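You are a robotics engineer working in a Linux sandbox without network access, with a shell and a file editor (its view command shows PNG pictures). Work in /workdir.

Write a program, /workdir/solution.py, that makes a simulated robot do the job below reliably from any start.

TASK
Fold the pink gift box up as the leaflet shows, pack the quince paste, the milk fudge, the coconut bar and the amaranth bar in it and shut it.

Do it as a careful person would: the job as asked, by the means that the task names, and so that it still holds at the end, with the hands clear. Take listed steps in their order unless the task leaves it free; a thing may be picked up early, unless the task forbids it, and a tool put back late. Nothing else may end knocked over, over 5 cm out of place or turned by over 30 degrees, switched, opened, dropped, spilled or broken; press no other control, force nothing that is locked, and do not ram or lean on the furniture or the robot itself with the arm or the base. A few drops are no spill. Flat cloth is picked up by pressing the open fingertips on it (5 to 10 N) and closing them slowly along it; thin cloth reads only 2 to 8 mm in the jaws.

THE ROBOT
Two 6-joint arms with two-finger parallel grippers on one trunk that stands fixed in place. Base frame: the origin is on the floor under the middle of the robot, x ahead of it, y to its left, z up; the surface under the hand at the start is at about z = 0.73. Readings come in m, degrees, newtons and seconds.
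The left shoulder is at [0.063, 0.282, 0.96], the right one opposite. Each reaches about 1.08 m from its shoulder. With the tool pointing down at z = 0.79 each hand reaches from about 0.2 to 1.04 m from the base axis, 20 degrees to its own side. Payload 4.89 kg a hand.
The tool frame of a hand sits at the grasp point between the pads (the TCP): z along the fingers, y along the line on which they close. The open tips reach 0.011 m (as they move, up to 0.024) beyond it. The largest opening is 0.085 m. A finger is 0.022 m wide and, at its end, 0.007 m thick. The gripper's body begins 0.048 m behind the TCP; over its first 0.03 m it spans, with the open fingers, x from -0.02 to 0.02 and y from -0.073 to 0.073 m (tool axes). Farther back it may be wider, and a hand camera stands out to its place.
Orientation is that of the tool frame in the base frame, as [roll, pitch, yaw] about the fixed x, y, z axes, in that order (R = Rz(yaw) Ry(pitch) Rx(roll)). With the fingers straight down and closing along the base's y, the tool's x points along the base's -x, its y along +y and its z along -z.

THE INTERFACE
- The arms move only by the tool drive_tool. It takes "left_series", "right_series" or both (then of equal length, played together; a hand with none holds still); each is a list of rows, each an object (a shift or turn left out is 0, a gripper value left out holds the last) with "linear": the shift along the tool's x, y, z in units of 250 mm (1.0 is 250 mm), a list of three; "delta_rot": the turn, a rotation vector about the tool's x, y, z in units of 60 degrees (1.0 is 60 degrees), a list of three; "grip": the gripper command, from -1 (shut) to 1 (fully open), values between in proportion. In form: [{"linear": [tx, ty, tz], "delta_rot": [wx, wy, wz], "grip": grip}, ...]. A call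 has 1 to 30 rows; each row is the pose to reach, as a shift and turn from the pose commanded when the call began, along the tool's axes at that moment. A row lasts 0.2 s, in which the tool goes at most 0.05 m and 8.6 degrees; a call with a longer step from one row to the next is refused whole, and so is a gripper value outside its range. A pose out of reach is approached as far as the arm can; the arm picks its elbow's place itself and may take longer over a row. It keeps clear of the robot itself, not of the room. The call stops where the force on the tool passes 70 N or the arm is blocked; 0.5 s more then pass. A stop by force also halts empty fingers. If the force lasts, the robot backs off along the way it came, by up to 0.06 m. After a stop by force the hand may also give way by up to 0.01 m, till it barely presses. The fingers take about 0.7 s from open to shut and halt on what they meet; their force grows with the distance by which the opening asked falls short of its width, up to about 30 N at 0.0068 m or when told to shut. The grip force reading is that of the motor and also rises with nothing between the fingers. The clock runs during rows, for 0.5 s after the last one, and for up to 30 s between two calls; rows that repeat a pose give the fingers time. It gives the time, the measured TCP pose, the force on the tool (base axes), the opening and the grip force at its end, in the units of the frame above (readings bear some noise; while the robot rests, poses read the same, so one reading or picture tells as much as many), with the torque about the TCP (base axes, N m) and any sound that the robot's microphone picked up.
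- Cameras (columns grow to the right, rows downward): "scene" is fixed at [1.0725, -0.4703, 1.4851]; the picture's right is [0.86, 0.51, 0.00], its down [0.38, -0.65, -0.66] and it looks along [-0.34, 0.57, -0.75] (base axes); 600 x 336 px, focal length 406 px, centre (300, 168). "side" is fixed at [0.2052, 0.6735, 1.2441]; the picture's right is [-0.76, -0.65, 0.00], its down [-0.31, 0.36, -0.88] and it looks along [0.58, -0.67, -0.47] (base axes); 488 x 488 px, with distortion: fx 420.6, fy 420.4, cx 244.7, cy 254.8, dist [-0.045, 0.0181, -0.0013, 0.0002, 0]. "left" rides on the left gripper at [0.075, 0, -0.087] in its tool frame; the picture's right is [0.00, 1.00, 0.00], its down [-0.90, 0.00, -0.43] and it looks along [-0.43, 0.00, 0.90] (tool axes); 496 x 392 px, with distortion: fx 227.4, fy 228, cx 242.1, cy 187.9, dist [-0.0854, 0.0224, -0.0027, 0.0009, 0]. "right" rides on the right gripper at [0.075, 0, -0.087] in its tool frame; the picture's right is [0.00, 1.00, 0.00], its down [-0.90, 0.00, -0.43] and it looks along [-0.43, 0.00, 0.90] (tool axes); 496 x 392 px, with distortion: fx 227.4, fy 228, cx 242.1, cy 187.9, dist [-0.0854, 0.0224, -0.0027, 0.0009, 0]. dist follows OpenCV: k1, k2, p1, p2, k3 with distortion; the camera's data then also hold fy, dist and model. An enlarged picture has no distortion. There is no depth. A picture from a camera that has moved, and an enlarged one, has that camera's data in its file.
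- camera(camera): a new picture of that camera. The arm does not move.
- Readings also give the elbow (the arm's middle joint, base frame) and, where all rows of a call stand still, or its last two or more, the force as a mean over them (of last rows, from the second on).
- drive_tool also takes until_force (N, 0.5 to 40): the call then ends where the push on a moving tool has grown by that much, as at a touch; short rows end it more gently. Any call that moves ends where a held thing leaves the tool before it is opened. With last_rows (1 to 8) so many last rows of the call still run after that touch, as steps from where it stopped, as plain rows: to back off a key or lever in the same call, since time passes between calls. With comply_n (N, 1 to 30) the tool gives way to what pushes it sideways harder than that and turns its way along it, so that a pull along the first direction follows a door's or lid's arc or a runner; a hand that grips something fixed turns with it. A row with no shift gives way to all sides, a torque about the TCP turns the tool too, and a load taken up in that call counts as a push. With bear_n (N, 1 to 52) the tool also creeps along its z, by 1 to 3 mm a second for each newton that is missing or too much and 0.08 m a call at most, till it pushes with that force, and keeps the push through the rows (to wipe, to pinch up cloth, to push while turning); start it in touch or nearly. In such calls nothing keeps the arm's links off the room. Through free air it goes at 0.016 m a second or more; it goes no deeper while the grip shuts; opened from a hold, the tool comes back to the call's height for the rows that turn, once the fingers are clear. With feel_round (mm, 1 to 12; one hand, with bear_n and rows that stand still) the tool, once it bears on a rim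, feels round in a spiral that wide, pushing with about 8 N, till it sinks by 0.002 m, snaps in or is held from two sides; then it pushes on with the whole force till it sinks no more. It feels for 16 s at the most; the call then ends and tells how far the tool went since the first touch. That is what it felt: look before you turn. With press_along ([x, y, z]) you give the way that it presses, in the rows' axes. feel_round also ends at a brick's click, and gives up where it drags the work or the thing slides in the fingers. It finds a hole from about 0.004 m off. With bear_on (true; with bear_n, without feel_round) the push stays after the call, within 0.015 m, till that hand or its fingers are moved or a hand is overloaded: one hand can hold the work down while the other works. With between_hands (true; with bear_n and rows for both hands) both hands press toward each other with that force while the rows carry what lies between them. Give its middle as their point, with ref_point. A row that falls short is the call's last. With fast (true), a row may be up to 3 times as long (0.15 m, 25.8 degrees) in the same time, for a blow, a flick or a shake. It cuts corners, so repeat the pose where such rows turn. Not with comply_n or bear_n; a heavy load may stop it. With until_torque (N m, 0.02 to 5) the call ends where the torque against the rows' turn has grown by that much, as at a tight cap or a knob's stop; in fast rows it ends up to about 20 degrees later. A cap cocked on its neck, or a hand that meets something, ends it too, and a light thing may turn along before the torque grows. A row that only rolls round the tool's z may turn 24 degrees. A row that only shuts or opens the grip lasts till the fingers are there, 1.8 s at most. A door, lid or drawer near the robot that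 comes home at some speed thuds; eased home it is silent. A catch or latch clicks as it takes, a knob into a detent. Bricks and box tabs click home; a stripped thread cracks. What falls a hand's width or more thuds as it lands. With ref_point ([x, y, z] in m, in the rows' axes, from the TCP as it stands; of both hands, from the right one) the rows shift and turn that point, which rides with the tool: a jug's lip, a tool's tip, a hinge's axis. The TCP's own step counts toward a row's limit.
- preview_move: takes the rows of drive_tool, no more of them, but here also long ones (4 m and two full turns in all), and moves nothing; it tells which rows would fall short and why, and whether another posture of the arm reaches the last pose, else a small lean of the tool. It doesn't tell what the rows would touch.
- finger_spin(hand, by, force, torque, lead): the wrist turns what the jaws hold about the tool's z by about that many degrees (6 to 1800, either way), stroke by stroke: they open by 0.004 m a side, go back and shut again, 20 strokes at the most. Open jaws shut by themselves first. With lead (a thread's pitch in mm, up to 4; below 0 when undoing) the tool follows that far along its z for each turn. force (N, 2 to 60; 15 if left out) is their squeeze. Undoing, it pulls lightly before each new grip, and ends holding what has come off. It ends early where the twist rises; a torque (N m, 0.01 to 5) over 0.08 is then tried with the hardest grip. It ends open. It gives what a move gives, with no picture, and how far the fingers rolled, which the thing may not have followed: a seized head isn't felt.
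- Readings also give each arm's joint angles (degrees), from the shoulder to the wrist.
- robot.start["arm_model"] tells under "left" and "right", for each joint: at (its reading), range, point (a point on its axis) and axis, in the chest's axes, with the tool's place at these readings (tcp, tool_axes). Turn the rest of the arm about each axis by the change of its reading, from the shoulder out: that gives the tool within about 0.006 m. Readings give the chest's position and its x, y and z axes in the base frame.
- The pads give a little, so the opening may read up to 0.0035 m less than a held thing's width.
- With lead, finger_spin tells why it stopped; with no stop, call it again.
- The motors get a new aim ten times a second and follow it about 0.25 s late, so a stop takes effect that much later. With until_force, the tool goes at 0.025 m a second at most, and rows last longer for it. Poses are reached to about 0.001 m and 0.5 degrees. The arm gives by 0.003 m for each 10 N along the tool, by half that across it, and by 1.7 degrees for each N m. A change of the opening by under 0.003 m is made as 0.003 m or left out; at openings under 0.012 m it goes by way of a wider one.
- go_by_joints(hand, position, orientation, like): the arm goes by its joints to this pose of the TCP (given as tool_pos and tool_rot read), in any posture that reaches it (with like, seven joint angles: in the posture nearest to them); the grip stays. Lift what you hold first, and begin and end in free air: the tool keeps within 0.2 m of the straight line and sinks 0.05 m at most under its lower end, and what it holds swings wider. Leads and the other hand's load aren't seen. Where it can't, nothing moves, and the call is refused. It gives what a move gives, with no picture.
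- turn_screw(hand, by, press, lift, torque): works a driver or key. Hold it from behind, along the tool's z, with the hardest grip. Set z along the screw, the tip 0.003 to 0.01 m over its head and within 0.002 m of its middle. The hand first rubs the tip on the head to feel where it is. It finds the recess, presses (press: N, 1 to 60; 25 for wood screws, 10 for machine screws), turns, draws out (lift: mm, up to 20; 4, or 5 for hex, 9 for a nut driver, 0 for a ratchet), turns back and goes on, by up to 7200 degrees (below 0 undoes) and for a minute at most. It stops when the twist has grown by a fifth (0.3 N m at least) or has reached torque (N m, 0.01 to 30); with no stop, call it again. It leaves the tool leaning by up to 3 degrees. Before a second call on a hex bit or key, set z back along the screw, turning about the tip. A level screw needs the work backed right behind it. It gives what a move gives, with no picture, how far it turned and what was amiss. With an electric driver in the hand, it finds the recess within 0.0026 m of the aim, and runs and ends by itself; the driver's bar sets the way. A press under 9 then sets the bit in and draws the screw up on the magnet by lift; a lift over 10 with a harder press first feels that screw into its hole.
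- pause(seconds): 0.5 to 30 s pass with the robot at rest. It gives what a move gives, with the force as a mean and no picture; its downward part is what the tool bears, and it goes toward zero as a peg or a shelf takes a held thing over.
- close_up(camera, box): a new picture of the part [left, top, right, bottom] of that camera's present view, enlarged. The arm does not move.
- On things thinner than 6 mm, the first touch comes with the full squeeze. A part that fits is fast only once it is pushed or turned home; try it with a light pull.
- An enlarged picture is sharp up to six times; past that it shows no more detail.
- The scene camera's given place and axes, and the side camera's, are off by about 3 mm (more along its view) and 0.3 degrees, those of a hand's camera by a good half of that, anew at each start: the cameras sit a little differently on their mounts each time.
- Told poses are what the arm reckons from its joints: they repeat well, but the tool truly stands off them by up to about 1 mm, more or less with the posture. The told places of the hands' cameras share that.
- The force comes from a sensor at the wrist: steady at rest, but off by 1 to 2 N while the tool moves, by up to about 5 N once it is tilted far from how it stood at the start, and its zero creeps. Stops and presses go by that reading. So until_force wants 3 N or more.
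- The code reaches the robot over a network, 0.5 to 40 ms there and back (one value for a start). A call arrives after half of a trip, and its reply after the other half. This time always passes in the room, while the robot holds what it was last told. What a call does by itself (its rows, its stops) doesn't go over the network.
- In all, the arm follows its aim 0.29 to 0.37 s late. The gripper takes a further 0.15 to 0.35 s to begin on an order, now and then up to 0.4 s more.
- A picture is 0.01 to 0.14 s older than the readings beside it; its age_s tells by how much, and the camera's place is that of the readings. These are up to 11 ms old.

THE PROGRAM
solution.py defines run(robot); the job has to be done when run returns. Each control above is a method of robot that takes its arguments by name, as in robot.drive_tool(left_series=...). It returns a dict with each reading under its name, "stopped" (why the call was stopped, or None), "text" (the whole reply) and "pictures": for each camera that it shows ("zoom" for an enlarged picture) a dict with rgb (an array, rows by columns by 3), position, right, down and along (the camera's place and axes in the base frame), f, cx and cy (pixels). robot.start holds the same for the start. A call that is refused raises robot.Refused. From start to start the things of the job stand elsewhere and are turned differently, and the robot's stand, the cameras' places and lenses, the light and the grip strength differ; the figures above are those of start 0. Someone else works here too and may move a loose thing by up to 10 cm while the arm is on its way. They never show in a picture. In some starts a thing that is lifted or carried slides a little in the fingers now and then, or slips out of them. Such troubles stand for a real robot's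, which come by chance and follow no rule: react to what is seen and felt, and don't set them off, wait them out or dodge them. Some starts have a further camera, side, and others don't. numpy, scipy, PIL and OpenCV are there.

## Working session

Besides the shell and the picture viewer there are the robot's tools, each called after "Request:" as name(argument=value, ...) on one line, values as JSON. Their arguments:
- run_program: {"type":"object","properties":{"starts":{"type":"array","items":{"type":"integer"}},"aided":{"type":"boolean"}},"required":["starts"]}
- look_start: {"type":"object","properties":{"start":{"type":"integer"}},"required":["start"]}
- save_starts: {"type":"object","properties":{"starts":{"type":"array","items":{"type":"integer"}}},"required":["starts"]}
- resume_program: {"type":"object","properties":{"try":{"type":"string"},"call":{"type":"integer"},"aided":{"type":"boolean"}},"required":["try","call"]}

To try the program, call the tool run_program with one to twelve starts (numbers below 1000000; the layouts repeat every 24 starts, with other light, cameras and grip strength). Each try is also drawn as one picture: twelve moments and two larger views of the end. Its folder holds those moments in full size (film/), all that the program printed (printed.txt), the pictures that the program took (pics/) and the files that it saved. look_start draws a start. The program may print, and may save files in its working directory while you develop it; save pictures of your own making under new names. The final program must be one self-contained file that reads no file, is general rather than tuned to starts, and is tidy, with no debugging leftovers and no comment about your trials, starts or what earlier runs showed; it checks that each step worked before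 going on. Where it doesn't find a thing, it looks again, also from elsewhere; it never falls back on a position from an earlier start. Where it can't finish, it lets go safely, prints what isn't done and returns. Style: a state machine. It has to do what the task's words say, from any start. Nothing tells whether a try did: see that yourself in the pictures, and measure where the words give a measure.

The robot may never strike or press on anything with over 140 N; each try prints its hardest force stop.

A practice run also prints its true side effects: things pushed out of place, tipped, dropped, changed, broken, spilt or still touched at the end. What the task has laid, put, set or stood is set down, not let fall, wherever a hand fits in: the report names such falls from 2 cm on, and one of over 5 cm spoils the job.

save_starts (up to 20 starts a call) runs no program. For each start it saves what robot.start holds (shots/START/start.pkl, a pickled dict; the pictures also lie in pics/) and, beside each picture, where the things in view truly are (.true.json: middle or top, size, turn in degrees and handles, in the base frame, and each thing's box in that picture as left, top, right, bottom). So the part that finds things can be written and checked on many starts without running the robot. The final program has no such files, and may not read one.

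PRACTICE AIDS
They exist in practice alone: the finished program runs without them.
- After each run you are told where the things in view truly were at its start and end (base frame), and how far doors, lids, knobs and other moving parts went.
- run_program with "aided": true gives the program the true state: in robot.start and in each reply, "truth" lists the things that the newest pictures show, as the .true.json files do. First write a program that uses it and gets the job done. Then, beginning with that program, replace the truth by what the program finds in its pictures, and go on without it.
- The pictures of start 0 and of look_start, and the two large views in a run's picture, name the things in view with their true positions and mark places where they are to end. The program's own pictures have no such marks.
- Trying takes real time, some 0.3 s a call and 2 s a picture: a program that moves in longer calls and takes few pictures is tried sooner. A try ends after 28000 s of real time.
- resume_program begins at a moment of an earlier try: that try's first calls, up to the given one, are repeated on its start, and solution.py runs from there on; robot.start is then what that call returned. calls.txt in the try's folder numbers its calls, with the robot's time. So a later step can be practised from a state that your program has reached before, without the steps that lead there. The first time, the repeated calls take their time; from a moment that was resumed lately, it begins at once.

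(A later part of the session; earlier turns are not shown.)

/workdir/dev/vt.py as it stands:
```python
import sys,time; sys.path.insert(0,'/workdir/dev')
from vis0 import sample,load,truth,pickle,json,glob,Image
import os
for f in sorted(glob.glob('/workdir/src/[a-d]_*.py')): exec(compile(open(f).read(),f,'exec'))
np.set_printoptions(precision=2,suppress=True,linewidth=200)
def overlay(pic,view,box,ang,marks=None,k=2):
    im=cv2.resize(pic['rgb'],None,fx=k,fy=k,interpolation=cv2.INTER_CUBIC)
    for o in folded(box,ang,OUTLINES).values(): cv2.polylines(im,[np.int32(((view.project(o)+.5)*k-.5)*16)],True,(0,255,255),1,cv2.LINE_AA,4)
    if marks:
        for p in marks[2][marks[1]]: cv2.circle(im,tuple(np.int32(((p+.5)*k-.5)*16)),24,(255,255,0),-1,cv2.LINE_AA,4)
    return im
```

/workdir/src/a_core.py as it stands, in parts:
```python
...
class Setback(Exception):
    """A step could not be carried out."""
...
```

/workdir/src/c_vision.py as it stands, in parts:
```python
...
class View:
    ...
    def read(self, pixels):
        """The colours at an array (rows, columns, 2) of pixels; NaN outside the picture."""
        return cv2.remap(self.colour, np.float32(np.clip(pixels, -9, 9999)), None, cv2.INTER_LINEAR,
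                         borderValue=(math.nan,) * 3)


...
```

```bash
cd /workdir; cat src/f_moves.py src/g_job.py; cat dev/b.sh dev/wrap.py dev/ev.py
```

```text
# The blank is folded with its front wall over the table's near edge, where a finger can get under the card.
OVERHANG_Y, INLAND_Y = 21, 64
BLANK_MIDDLE = np.array([0.0, 45.0, 0.0])
DRAG_LEAN = (14, -40, -40)
DRAG_SPOTS = ((172, 28), (172, -28), (112, 25), (108, -76), (108, 76), (100, 172), (42, 230), (42, -80))
# Round the box the hands come low in these rectangles; a sweet behind it would be awkward to fetch.
HAND_ZONES = ((-232, 232, -60, 122), (55, 220, 212, 270), (-160, 160, 0, 420))
FINGER_ROOM = 12
BACK_ROW, FRONT_ROW, SLOT_X = 24.5, -16.5, 35


def footprint(frame, *bounds):
    return frame.to_base(edge_points(rectangle(*bounds))[0])


def choose_site(table):
    """The place on the near edge that has most room either side, as the hand nearer to it sees it."""
    room = table.grid.gauge(table.behind_edge & ~table.bare)
    yaw = -90 - math.degrees(math.atan(table.edge[0]))
    sites = [BoxFrame((np.polyval(table.edge, y) + OVERHANG_Y / 1000, y, TABLE_HEIGHT), yaw, 1 if y < 0.025 else -1)
             for y in np.arange(-0.15, 0.151, 0.005)]
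    return max(sites, key=lambda site: min(room(footprint(site, -285, 285, 0, 215)), 50) - abs(site.origin[1]))


def drag_plan(box, site):
    """The poses through which the blank is dragged. Large turns are made where it lies well on the table."""
    angle = wrapped(site.yaw - box.yaw)
    count = max(1, math.ceil(abs(angle) / 50))
    poses = [box]
    for stage in range(1, count):
        yaw = box.yaw + angle * stage / count
        poses.append(BoxFrame(site.to_base((0, 135, 0)) - turn(UP, yaw) @ BLANK_MIDDLE / 1000, yaw))
    return poses + [site.facing(1)]


def between(first, last, share):
    """The blank's pose part of the way through a drag."""
    yaw = first.yaw + wrapped(last.yaw - first.yaw) * share
    middle = first.to_base(BLANK_MIDDLE) * (1 - share) + last.to_base(BLANK_MIDDLE) * share
    return BoxFrame(middle - turn(UP, yaw) @ BLANK_MIDDLE / 1000, yaw)


def swept_outlines(poses):
    return [outline for first, last in zip(poses, poses[1:]) for share in np.linspace(0, 1, 15)
            for outline in folded(between(first, last, share), {}, OUTLINES).values()]


def drag_holds(arms, table, first, last):
    """Where each hand is to press for a drag: on small outer panels, as far apart as can be."""
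    middle = BoxFrame(first.origin, -90 - wrapped(last.yaw - first.yaw) / 2)
    spots = np.array([(side * x, y, 0.0) for x, y in DRAG_SPOTS for side in (1, -1)])
    starts, ends = first.to_base(spots), last.to_base(spots)
    holds, faults = {}, {}
    for frame in (middle, middle.mirror()):
        holds[frame.worker] = [BoxFrame(start, frame.yaw, frame.side).corner((0, 0, 0), DRAG_LEAN) for start in starts]
        stretch = np.array([arms.stretch(frame.worker, hold) for hold in holds[frame.worker]])
        faults[frame.worker] = (stretch > ARM_REACH - 0.02) | (np.minimum(table.inland(starts), table.inland(ends)) < 25)
    crossed = np.minimum(starts[:, None, 1] - starts[:, 1], ends[:, None, 1] - ends[:, 1]) < 0.17
    span = np.linalg.norm(spots[:, None] - spots, axis=2) * ~(crossed | faults["left"][:, None] | faults["right"])
    if not span.any():
        raise Setback("the blank is out of reach")
    return {hand: holds[hand][index] for hand, index in zip(HANDS, np.unravel_index(span.argmax(), span.shape))}


def hover(arms, holds, height):
    arms.fly({hand: [(position + UP * height / 1000, axes, 0)] for hand, (position, axes, _) in holds.items()})


def drag_blank(arms, holds, first, last):
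    """Both hands press on the blank and slide it from one pose to the other."""
    hover(arms, holds, 6)
    pressing = {"bear_n": 10, "press_along": (attitude(*DRAG_LEAN).T @ DOWN).tolist()}
    arms.move({hand: [(*arms.aim[hand], None)] * 8 for hand in HANDS}, **pressing)
    arms.settle(*HANDS)
    poses = [between(first, last, share) for share in np.linspace(0, 1, 17)[1:]]
    arms.move({hand: [(pose.to_base(first.from_base(position)), pose.axes @ first.axes.T @ axes, None) for pose in poses]
               for hand, (position, axes) in arms.aim.items()}, **pressing)
    print("   drag", *[np.hypot(*arms.force(hand)[:2]) / arms.force(hand)[2] for hand in HANDS], "to", last.origin * 1000, last.yaw)
    arms.lift_off(*HANDS)
    arms.fly({hand: [arms.raised(hand, 50)] for hand in HANDS})


class Grip(BoxFrame):
    """A way to take a sweet, by its ends or across. The jaws close along X; the hand leans toward its camera, at -Y."""

    def __init__(self, origin, yaw, hand, span, tilt):
        super().__init__(origin, yaw)
        self.hand, self.span, self.tilt = hand, span, tilt

    def at(self, height, width=None):
        """The waypoint with the jaws this far open, or holding the sweet."""
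        return *self.tips((0, 0, height + 8), (self.tilt, -90, -90), width or self.span)[:2], width

    def open_at(self, height):
        return self.at(height, self.span + 2 * FINGER_ROOM)

    def moved(self, origin, yaw):
        return Grip(origin, yaw, self.hand, self.span, self.tilt)

    def fingers(self):
        return footprint(self, -self.span / 2 - FINGER_ROOM - 8, self.span / 2 + FINGER_ROOM + 8, -16, 13)

    def knuckles(self):
        return footprint(self, -73, 73, -90, 20)


def grip_on(sweet, hand, tilt, across=False):
    yaw = wrapped(sweet.yaw + 90 * across + 90, 180) - 90
    return Grip(sweet.origin, yaw, hand, SWEET_WIDTH if across else SWEET_LENGTH, tilt)


def close_on_sweet(arms, grip):
    """Takes the sweet gently; tells whether it is between the pads."""
    arms.fly({grip.hand: [grip.open_at(0)]}, stride=16)
    for give in (3, 6):
        arms.move({grip.hand: [(*grip.at(0)[:2], grip.span - give)]})
        if arms.squeeze(grip.hand) > 2:
            break
    return holds_sweet(arms, grip)


def holds_sweet(arms, grip):
    return arms.squeeze(grip.hand) > 0.7 and arms.width(grip.hand) > grip.span - 8


def carry(arms, grip, way, **options):
    arms.fly({grip.hand: way}, carrying=True, **options)
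    if not holds_sweet(arms, grip):
        raise Slip("the sweet has left the fingers")


def set_aside(arms, grip, goal):
    carry(arms, grip, [grip.at(28), goal.at(28)])
    carry(arms, grip, [goal.at(0.5)], stride=14)
    arms.move({grip.hand: [goal.open_at(0.5)]})
    arms.fly({grip.hand: [goal.open_at(90)]})


def set_in_box(arms, grip, box, row):
    """Carries the sweet to the box's side X > 0 and sets it down, rolled a little to keep the knuckles off the wall."""
    def over(x, y, z, roll=0):
        position, axes, _ = box.tips((x, y, z), (grip.tilt, -90, -90), SWEET_LENGTH)
        tips, rolled = box.to_base((x, y, z)), turn(box.axes[:, 1], -roll * box.side)
        return tips + rolled @ (position - tips), rolled @ axes, None

    way = math.copysign(1, box.from_base(grip.origin)[0])
    carry(arms, grip, [grip.at(30), over(way * 220, -10, 45), over(way * 160, -15, 80),
                       over(SLOT_X, row - 15, 82, 6), over(SLOT_X, row, 50, 11)])
    carry(arms, grip, [over(SLOT_X, row, 15.8, 11)], stride=14)
    arms.grip(grip.hand, SWEET_LENGTH + 5)
    arms.fly({grip.hand: [over(28, row - 5, 60, 11), box.tips((SLOT_X, -5, 125), (6, -90, -90), SWEET_LENGTH + 5)]})


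class State(Enum):
    SURVEY = auto()
    PARK = auto()
    DRAG = auto()
    BACK_WALL = auto()
    FRONT_WALL = auto()
    EARS = auto()
    SIDE_WALLS = auto()
    SLIDE = auto()
    PACK = auto()
    WINGS = auto()
    FLAP = auto()
    LID = auto()
    DONE = auto()


VANTAGES = ((0.68, 0.2, 1.2), (0.62, 0.32, 1.17), (0.74, 0.16, 1.14))
AREA = np.array([(0.44, -0.6, TABLE_HEIGHT), (1.12, 0.6, TABLE_HEIGHT)])
LOOK_FROM = ((190, 10, 180), (33, 0, -90))


class Job:
    """One method for each state: it does its step, checks the result and names the next state."""

    def __init__(self, robot):
        self.arms = Arms(robot)
        self.eyes = Eyes(self.arms)
        self.grid = Grid(*AREA, 0.002)
        self.box = self.table = self.site = None
        self.angles = {}
        self.sweets, self.packed = {}, {}
        self.tries = Counter()

    # Looking

    def views_from_above(self, attempt):
        x, y, z = VANTAGES[attempt % len(VANTAGES)]
        self.arms.fly({hand: [(np.array([x, way * y, z]), attitude(0, 0, 180), OPENING)] for hand, way in zip(HANDS, (1, -1))})
        views = []
        for hand, way in zip(HANDS, (1, -1)):
            corners = [(x, way * side, TABLE_HEIGHT) for x, side in ((0.47, 0.55), (0.47, -0.1), (1.12, 0.6), (1.12, -0.1))]
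            views += self.eyes.look(np.array(corners), hand)
        return views

    def box_points(self, box, angles):
        return np.vstack(list(folded(box, angles, OUTLINES).values()))

    def inspect_blank(self, views):
        """Looks at the blank closely from two sides with each hand, which also shows how the cameras sit."""
        x, y, _ = self.box.to_base(BLANK_MIDDLE)
        for ahead, camera in ((0.03, 180), (0.0, 90)):
            self.arms.fly({hand: [(np.array([min(x + ahead, 0.76), y + way * 0.12, TABLE_HEIGHT + 0.19]),
                                   attitude(0, 0, way * camera), OPENING)] for hand, way in zip(HANDS, (1, -1))})
            views = views + self.eyes.look(self.box_points(self.box, {}), *HANDS)
        self.box, _, agreement = fit_box(views, self.box, {}, mounts=self.eyes.mounts)
        return agreement

    def find_sweets(self, views):
        names = [name for name in TINTS if name not in self.packed]
        allowed = self.table.open_ground()
        if self.angles:
            allowed &= ~self.grid.paint(outline for view in views for outline in silhouette(view, self.box, self.angles))
        found = search_sweets(views, self.grid, range(0, 180, 15), len(names), allowed)
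        if len(found) == len(names):
            self.sweets = named(found, names)
        return len(found) == len(names)

    def examine(self, frame, expected):
        """The working hand looks at the box and measures its pose and the hinges that are expected to have moved."""
        self.angles.update(expected)
        self.arms.fly({frame.worker: [frame.tips(*LOOK_FROM)]})
        views = self.eyes.look(self.box_points(self.box, self.angles), frame.worker)
        return fit_box(views, self.box, self.angles, tuple(expected))

    # Planning

    def frame(self, way=1):
        return self.box.facing(way * self.site.side)

    def nearest_hand(self, sweet):
        return self.site.worker if self.site.from_base(sweet.origin)[0] > 0 else self.site.holder

    def busy_ground(self):
        outlines = [footprint(self.site, *zone) for zone in HAND_ZONES]
        if not self.angles:
            outlines += swept_outlines(drag_plan(self.box, self.site))
        return self.grid.gauge(self.grid.paint(outlines))

    def neighbours(self, name):
        return self.grid.gauge(self.grid.paint(sweet.outline() for other, sweet in self.sweets.items() if other != name))

    def handy(self, name):
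        """Whether a sweet can be taken by its ends where it lies."""
        sweet = self.sweets[name]
        grip = grip_on(sweet, self.nearest_hand(sweet), 20)
        return self.neighbours(name)(grip.fingers()) > 3 and all(
            self.arms.stretch(grip.hand, grip_on(sweet, grip.hand, tilt).at(100)) < ARM_REACH for tilt in (6, 20))

    def parking_grip(self, name):
        sweet, neighbours = self.sweets[name], self.neighbours(name)
        things = self.grid.gauge(self.table.behind_edge & ~self.table.bare)
        grips = [grip_on(sweet, hand, tilt, across) for hand in HANDS for tilt in (6, 18, 30) for across in (False, True)]
        grips = [grip for grip in grips if self.arms.stretch(grip.hand, grip.at(100)) < ARM_REACH]
        if not grips:
            raise Setback(f"the {name} is out of reach")
        return max(grips, key=lambda grip: 4 * min(neighbours(grip.fingers()), 8) + min(things(grip.knuckles()), 10) / 2
                   - grip.tilt / 6 + 20 * (grip.hand == self.nearest_hand(sweet)))

    def parking_place(self, name, grip):
        """The grip's pose at the roomiest place that is out of the work's way and easy to reach."""
        busy, neighbours = self.busy_ground(), self.neighbours(name)
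        brink, things = (self.grid.gauge(~self.table.bare & where) for where in (True, self.table.behind_edge))
        spots = np.dstack([self.grid.x, self.grid.y, np.full_like(self.grid.x, TABLE_HEIGHT)])[::3, ::3][self.table.bare[::3, ::3]]
        spots = spots[self.site.from_base(spots)[:, 0] * self.site.from_base(grip.origin)[0] > 0]
        choices = []
        for yaw in (-175, -90, -5):
            if abs(yaw - grip.yaw) > 135:
                continue
            goal = grip.moved((0, 0, 0), yaw)
            sweet = Sweet((0, 0, 0), yaw + 90 * (grip.span < SWEET_LENGTH))
            again = grip_on(sweet, grip.hand, 6)
            body, fingers, knuckles = (spots[:, None] + points[::2] for points in (
                sweet.outline(), np.vstack([goal.fingers(), again.fingers()]), np.vstack([goal.knuckles(), again.knuckles()])))
            stretch = np.max([self.arms.stretch(grip.hand, (spots + pose[0], pose[1])) for pose in (goal.at(100), again.at(100))], 0)
            room = np.min([busy(body) - 14, brink(body) - 6, neighbours(fingers) - 8, neighbours(body) - 26,
                           (ARM_REACH - 0.015 - stretch) * 1000], 0)
            score = (np.minimum(room, 12) * 4 + np.minimum(things(knuckles), 20) / 2
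                     - np.linalg.norm(spots - grip.origin, axis=1) * 40)
            choices.append((score.max(), room[score.argmax()], yaw, tuple(spots[score.argmax()])))
        _, room, yaw, spot = max(choices)
        if room < 0:
            raise Setback(f"there is no room to set the {name} aside")
        return grip.moved(spot, yaw)

    # Handling the sweets

    def pick_up(self, name, grip):
        """Closes in on a sweet, looking on the way, and takes it. Returns the grip as made, or None if the sweet is gone."""
        self.arms.fly({grip.hand: [self.arms.raised(grip.hand, 0), grip.open_at(130)]})
        for height in (100, 40):
            self.arms.fly({grip.hand: [grip.open_at(height)]})
            sweet = self.sweets[name]
            found = confirm_sweet(*self.eyes.look(footprint(sweet, -55, 55, -45, 45), grip.hand), sweet)
            if not found:
                self.arms.fly({grip.hand: [grip.open_at(130)]})
                return None
            self.sweets[name] = found
            grip = grip.moved(found.origin, grip.yaw + found.yaw - sweet.yaw)
        self.arms.fly({grip.hand: [grip.open_at(30)]})
        if close_on_sweet(self.arms, grip):
            return grip
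        self.arms.fly({grip.hand: [grip.open_at(0), grip.open_at(130)]})
        return None

    def stand_by(self, *frames):
        self.arms.fly({frame.worker: [frame.tips((290, 0, 170), (0, 0, -90), OPENING)] for frame in frames})

    # The states

    def survey(self):
        self.tries["survey"] += 1
        views = self.views_from_above(self.tries["lost"])
        guess = BoxFrame((0.75, 0, TABLE_HEIGHT), 0)
        rough = search_box(views, Grid(*AREA, 0.004), guess, {}, range(-180, 180, 4))
        self.box, _, agreement = fit_box(views, rough, {})
        print("agreement", agreement)
        if self.table is None or self.off_site() < 2:
            print("inspect", self.inspect_blank(views), self.eyes.mounts)
        if self.table is None:
            self.table = Table(views, self.grid, self.box)
        if not self.find_sweets(views):
            self.tries["lost"] += 1
            if self.tries["lost"] > 3:
                raise Setback("lost")
            return State.SURVEY
        if self.site is None:
            self.table.bare |= grown(self.grid.paint(sweet.outline() for sweet in self.sweets.values()), 9) & self.table.behind_edge
            self.site = choose_site(self.table)
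        if self.misplaced():
            return State.PARK
        return State.DRAG if self.off_site() > 1 else State.BACK_WALL

    def off_site(self):
        """How far the blank is from its folding site, in units of what is tolerable."""
        x, y, _ = self.site.from_base(self.box.origin)
        return max(abs(x) / 8, abs(y) / 3, abs(wrapped(self.box.yaw - self.site.yaw)) / 1.2)

    def misplaced(self):
        """The sweets that lie in the work's way or cannot be taken well."""
        busy = self.busy_ground()
        return [name for name, sweet in self.sweets.items() if busy(sweet.outline()) < 8 or not self.handy(name)]

    def park(self):
        names = self.misplaced()
        name = max(names, key=lambda name: min(self.neighbours(name)(self.parking_grip(name).fingers()), 8))
        grip = self.parking_grip(name)
        self.parking_place(name, grip)
        self.stand_by(self.site, self.site.mirror())
        grip = self.pick_up(name, grip)
        if grip:
            set_aside(self.arms, grip, self.parking_place(name, grip))
        return State.SURVEY

    def drag(self):
        first, last = drag_plan(self.box, self.site)[:2]
        holds = drag_holds(self.arms, self.table, first, last)
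        hover(self.arms, holds, 70)
        views = self.eyes.look(self.box_points(self.box, {}), *HANDS)
        seen, _, agreement = fit_box(views, self.box, {})
        print("hover", agreement, self.box.from_base(seen.origin), seen.yaw - self.box.yaw)
        if agreement > 0.4 and np.linalg.norm(seen.origin - first.origin) < 0.008:
            drag_blank(self.arms, holds, first, last)
        return State.SURVEY

    def hinge(self, frame, *parts):
        return [f"{frame.worker} {part}" for part in parts]

    def back_wall(self):
        box = self.frame()
        self.stand_by(box, box.mirror())
        lift_lid(self.arms, box)
        set_back_wall(self.arms, box)
        self.examine(box, {"back wall": 86, "lid": 0})
        return State.FRONT_WALL

    def front_wall(self):
        box = self.frame()
        self.arms.lift_off(box.holder)
        press_base(self.arms, box, -40, 2, (25, 180, -90))
        set_front_wall(self.arms, box)
        self.examine(box, {"front wall": 86})
        pinch_front_wall(self.arms, box.mirror())
        self.arms.lift_off(box.holder)
        self.arms.fly({box.holder: [box.tips((-90, 0, 110), (25, 180, -90))]})
        self.angles["front wall"] = 90
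        return State.EARS

    def ears(self):
        for box in (self.frame(-1), self.frame()):
            self.examine(box, {})
            set_front_ear(self.arms, box)
            set_back_ear(self.arms, box)
            self.examine(box, dict.fromkeys(self.hinge(box, "front ear", "back ear"), 90))
            if box.side != self.site.side:
                pinch_front_wall(self.arms, box.mirror())
                release_front_wall(self.arms, box)
        return State.SIDE_WALLS

    def side_walls(self):
        nudge_upright(self.arms, self.frame(), 18)
        for box in (self.frame(), self.frame(-1)):
            self.examine(box, {"back wall": 86, "lid": 0})
            print("thickness", wrap_side_wall(self.arms, box))
            print("clicked", press_side_wall(self.arms, box))
            self.examine(box, dict.fromkeys(self.hinge(box, "outer wall", "wall top", "inner wall"), 90))
            if box.side == self.site.side:
                pinch_front_wall(self.arms, box.mirror())
                release_front_wall(self.arms, box)
        return State.SLIDE

    def slide(self):
        self.box = BoxFrame(self.box.to_base((0, INLAND_Y - OVERHANG_Y, 0)), self.box.yaw)
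        slide_box(self.arms, self.frame(-1))
        release_front_wall(self.arms, self.frame(-1))
        self.examine(self.frame(), {"lid": 0})
        self.stand_by(self.site, self.site.mirror())
        return State.PACK

    def pack(self):
        name = next(name for name in TINTS if name not in self.packed)
        hand = self.nearest_hand(self.sweets[name])
        own = 1 if hand == "right" else -1
        side, row = next(slot for slot in ((own, BACK_ROW), (own, FRONT_ROW), (-own, BACK_ROW), (-own, FRONT_ROW))
                         if slot not in self.packed.values())
        grip = self.pick_up(name, grip_on(self.sweets[name], hand, 20 if row > 0 else 6))
        if not grip:
            self.find_sweets(self.views_from_above(0))
            self.stand_by(self.site, self.site.mirror())
            return State.PACK
        box = self.box.facing(side)
        set_in_box(self.arms, grip, box, row)
        slot = Sweet(box.to_base((SLOT_X, row, 0)), box.yaw)
        found = confirm_sweet(*self.eyes.look(footprint(box, -85, 85, -55, 55), hand), slot)
        print("packed", name, found and (box.from_base(found.origin), found.yaw, found.score))
        self.packed[name] = side, row
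        del self.sweets[name]
        self.stand_by(self.box.facing(own))
        return State.PACK if self.sweets else State.WINGS

    def wings(self):
        self.examine(self.frame(), {"lid": 0})
        for box in (self.frame(-1), self.frame()):
            pinch_flap(self.arms, box)
            set_wing(self.arms, box)
            self.examine(box, dict.fromkeys(self.hinge(box, "wing"), 84))
            if box.side != self.site.side:
                release_flap(self.arms, box)
        return State.FLAP

    def flap(self):
        back_box(self.arms, self.frame(-1))
        set_flap(self.arms, self.frame())
        self.examine(self.frame(-1), {"flap": 58, "lid": 0})
        return State.LID

    def lid(self):
        box = self.frame(-1)
        tuck_flap(self.arms, box, 0, 58)
        leave_back(self.arms, box)
        press_lid(self.arms, box)
        self.examine(box, {"flap": 89, "lid": 90})
        return State.DONE

    def work(self, state=State.SURVEY):
        while state is not State.DONE:
            state = getattr(self, state.name.lower())()


def run(robot):
    Job(robot).work()
#!/bin/bash
# b.sh [STOP_AT] [state file] [experiment]
cd /workdir; cat src/[a-g]_*.py dev/wrap.py $3 > solution.py
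[ -n "$1" ] && [ "$1" != - ] && echo "STOP_AT='$1'" >> solution.py
[ -n "$2" ] && [ "$2" != - ] && echo "RESUME='$(cat $2)'" >> solution.py
python3 -m py_compile solution.py && echo built; date


# ---------------------------------------------------------------- development only
import json, pickle, base64, zlib, traceback, time as _time
np.set_printoptions(suppress=True,linewidth=250,precision=2)
LOG=[]; REC=[]
def print(*a):
    LOG.append(' '.join(('%.2f'%x if isinstance(x,(float,np.floating)) else str(x)) for x in a).replace('np.float64','').replace('np.float32',''))
    open('log.txt','w').write('\n'.join(LOG)+'\n')
def tangles(tr):
    o=[]
    for t in tr:
        if t['name']=='pink gift box': o.insert(0,f"box {t['centre'][0]*1000:.0f},{t['centre'][1]*1000:.0f},{t['yaw']:.0f}"+(f" t{t['tilt']}" if t['tilt'] else ''))
        elif 'now' in t and t['name'].startswith('pink') and abs(t['now'])>0.9: o.append(''.join(w[0] for w in t['name'][14:].split())+'=%.0f'%t['now'])
    return ' '.join(sorted(o))
class Spy:
    def __init__(s,r,start): s.r=r; s.start=start; s.n=0; s.T={}; s.t=0; s.truth=[]; s.pic=0
    def __getattr__(s,name):
        def call(**k):
            s.n+=1; r=getattr(s.r,name)(**k); s.t=r.get('time',s.t)
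            if r.get('pictures'):
                s.truth=r.get('truth',[]); s.pic=s.n
                for t in s.truth: s.T[t['name']]=t
            extra=[l for l in r['text'].split('\n') if l.strip() and not l.startswith(('left_','right_','chest','time','stopped','stops so')) and 'joints allow' not in l] if name=='drive_tool' else []
            if r.get('stopped') or extra:
                fr=[f.name for f in traceback.extract_stack() if f.name not in('move','fly','grip','call','run','work','<module>','wrapper') and f.filename==traceback.extract_stack()[-1].filename]
                print(f'   ! {s.n}','/'.join(fr[-2:]),r.get('stopped') or '',*extra)
            return r
        return call
def pose_of(b): return None if b is None else ([float(v) for v in b.origin],float(b.yaw),int(b.side))
def dump(job):
    d={}
    for k,v in job.__dict__.items():
        if k in('arms','eyes','grid') or callable(v): continue
        if isinstance(v,BoxFrame): v=('BF',pose_of(v))
        elif isinstance(v,Table): v=('TB',{a:b for a,b in v.__dict__.items() if a!='grid'})
        elif k=='sweets': v=('SW',{n:(w.origin,w.yaw,w.score,w.tint) for n,w in v.items()})
        elif isinstance(v,State): v=('ST',v.name)
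        d[k]=v
    d['_mounts']=job.eyes.mounts; d['_aim']=job.arms.aim
    return d
def restore(job,d):
    for h in HANDS: job.eyes.mounts[h][:]=d['_mounts'][h]
    job.arms.aim=d['_aim']
    for k,v in d.items():
        if k[0]=='_': continue
        if isinstance(v,tuple) and v and isinstance(v[0],str):
            if v[0]=='BF': v=BoxFrame(*v[1])
            elif v[0]=='TB': t=Table.__new__(Table); t.__dict__.update(v[1]); t.grid=job.grid; v=t
            elif v[0]=='SW': v={n:Sweet(*w) for n,w in v[1].items()}
            elif v[0]=='ST': v=State[v[1]]
        setattr(job,k,v)
def run(robot):
    start=dict(robot.start); R=globals().get('RESUME'); state=State.SURVEY
    if R: R=pickle.loads(zlib.decompress(base64.b64decode(R))); start['arm_model']=R['_model']
    spy=Spy(robot,start); spy.n=R['_n'] if R else 0
    job=Job(spy)
    if R: restore(job,R); state=State[R['_state']]
    look=job.eyes.look
    def logged_look(points,*hands):
        views=[]
        for h in hands:
            views+=look(points,h)
            REC.append(dict(n=spy.n,hand=h,by=[f.name for f in traceback.extract_stack()][-3:-1],truth=spy.truth,box=pose_of(job.box),angles=dict(job.angles),mount=job.eyes.mounts[h].tolist(),
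              sweets={n:pose_of(w) for n,w in job.sweets.items()},arms={g:[np.array(v).tolist() for v in job.arms.pose(g)]+[job.arms.width(g)] for g in HANDS},position=views[-1].position.tolist()))
        json.dump(REC,open('looks.json','w'),default=float)
        return views
    job.eyes.look=logged_look
    examine=job.examine
    def logged_examine(*a,**k):
        r=examine(*a,**k); b,ang=(r[0],r[1]) if isinstance(r,tuple) else (job.box,job.angles)
        print(f'   exam {spy.n}',f'{b.origin[0]*1000:.1f},{b.origin[1]*1000:.1f},{b.yaw:.1f}',' '.join(''.join(w[0] for w in n.split())+'=%.0f'%ang[n] for n in a[1]),r[2] if isinstance(r,tuple) else r,'| T',tangles(spy.truth)); return r
    job.examine=logged_examine
    pick=job.pick_up
    def logged_pick(name,grip):
        g=pick(name,grip); t=spy.T.get(name)
        print(f'   pick {spy.n}',name,grip.hand,grip.span,grip.tilt,g and (g.origin[:2]*1000,round(g.yaw)),f'w={job.arms.width(grip.hand):.1f} F={job.arms.squeeze(grip.hand)}','| T',t and (t['centre'],t['yaw']),g and t and g.from_base(t['centre'])); return g
    job.pick_up=logged_pick
    STOP=globals().get('STOP_AT')
    for st in State:
        if st.name.lower() not in vars(Job): continue
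        def wrapper(st=st,f=getattr(job,st.name.lower())):
            if st.name==STOP: raise KeyboardInterrupt
            d=dump(job); d.update(_n=spy.n,_state=st.name,_model=start['arm_model']); open(f'state_{spy.n}.b64','wb').write(base64.b64encode(zlib.compress(pickle.dumps(d))))
            print(f'[{spy.t:.0f}s #{spy.n}] {st.name}',(f'box {job.box.origin[0]*1000:.1f},{job.box.origin[1]*1000:.1f},{job.box.yaw:.1f}' if job.box else ''),'| T',tangles(spy.T.values())[:20])
            r=f()
            if st is State.SURVEY and job.site: print('   site',job.site.origin[:2]*1000,job.site.yaw,job.site.side,' '.join(f"{n[:3]}{(w.origin[:2]*1000).round()}{w.score:.2f}"+(f"e{np.linalg.norm(w.origin[:2]-spy.T[n]['centre'][:2])*1000:.0f}" if n in spy.T else '') for n,w in job.sweets.items()))
            return r
        setattr(job,st.name.lower(),wrapper)
    try: experiment(job,spy) if 'experiment' in globals() else job.work(state)
    except KeyboardInterrupt: print('stopped on purpose')
    except Exception: print(traceback.format_exc()[-900:])
    print(f'[{spy.t:.0f}s #{spy.n}] end')
exec(open('/workdir/dev/vt.py').read())
def short(n): return ''.join(w[0] for w in n.split())
def tname(n): return n[14:].replace('lid wing','wing').replace('tuck flap','flap')
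def records(run,by=None):
    R=json.load(open(f'{run}/looks.json')); Z=sorted(glob.glob(f'{run}/pics/*_zoom.json'),key=lambda f:int(os.path.basename(f).split('_')[0])); Z=[(f,json.load(open(f))['position']) for f in Z]
    k=len(Z)-1; out=[]
    for r in R[::-1]:
        while k>=0 and np.abs(np.array(Z[k][1])-r['position']).max()>1e-6: k-=1
        if k<0: break
        r['file']=Z[k][0][:-5]; k-=1; out.insert(0,r)
    ang={}; box=None
    for r in out:
        r['seen']=set()
        for t in r['truth']:
            if t['name']=='pink gift box': box=BoxFrame((*t['centre'][:2],.73),t['yaw'])
            elif t['name'].startswith('pink') and 'now' in t: ang[tname(t['name'])]=t['now']; r['seen'].add(tname(t['name']))
        r['tbox']=box; r['tang']=dict(ang)
    out=[r for r in out if by is None or by in r['by'][0] or by in r['by'][1]]
    for r in out:
        r['pic']=load(r['file']); r['view']=View(r['hand'],r['pic'],np.array(r['mount'])); r['b']=r['box'] and BoxFrame(*r['box'])
    return out
def sheet(ims,cols=3,scale=1):
    h=max(i.shape[0] for i in ims); w=max(i.shape[1] for i in ims); W=np.zeros((h*((len(ims)+cols-1)//cols),w*cols,3),np.uint8)
    for k,i in enumerate(ims): W[k//cols*h:k//cols*h+i.shape[0],k%cols*w:k%cols*w+i.shape[1]]=i
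    Image.fromarray(cv2.resize(W,None,fx=scale,fy=scale,interpolation=cv2.INTER_AREA)).save('/workdir/tmp/a.png')
```

```bash
cd /workdir; python3 - <<'E'
s=open('src/g_job.py').read()
s=s.replace('''        self.tries["survey"] += 1
''','''        self.tries["survey"] += 1
        if self.tries["survey"] > 16:
            raise Setback("too many surveys")
''')
open('src/g_job.py','w').write(s)
E
dev/b.sh; nproc; free -g | head -2
```

```text
built
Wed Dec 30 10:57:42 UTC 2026
2
               total        used        free      shared  buff/cache   available
Mem:               3           0           3           0           0           3
```

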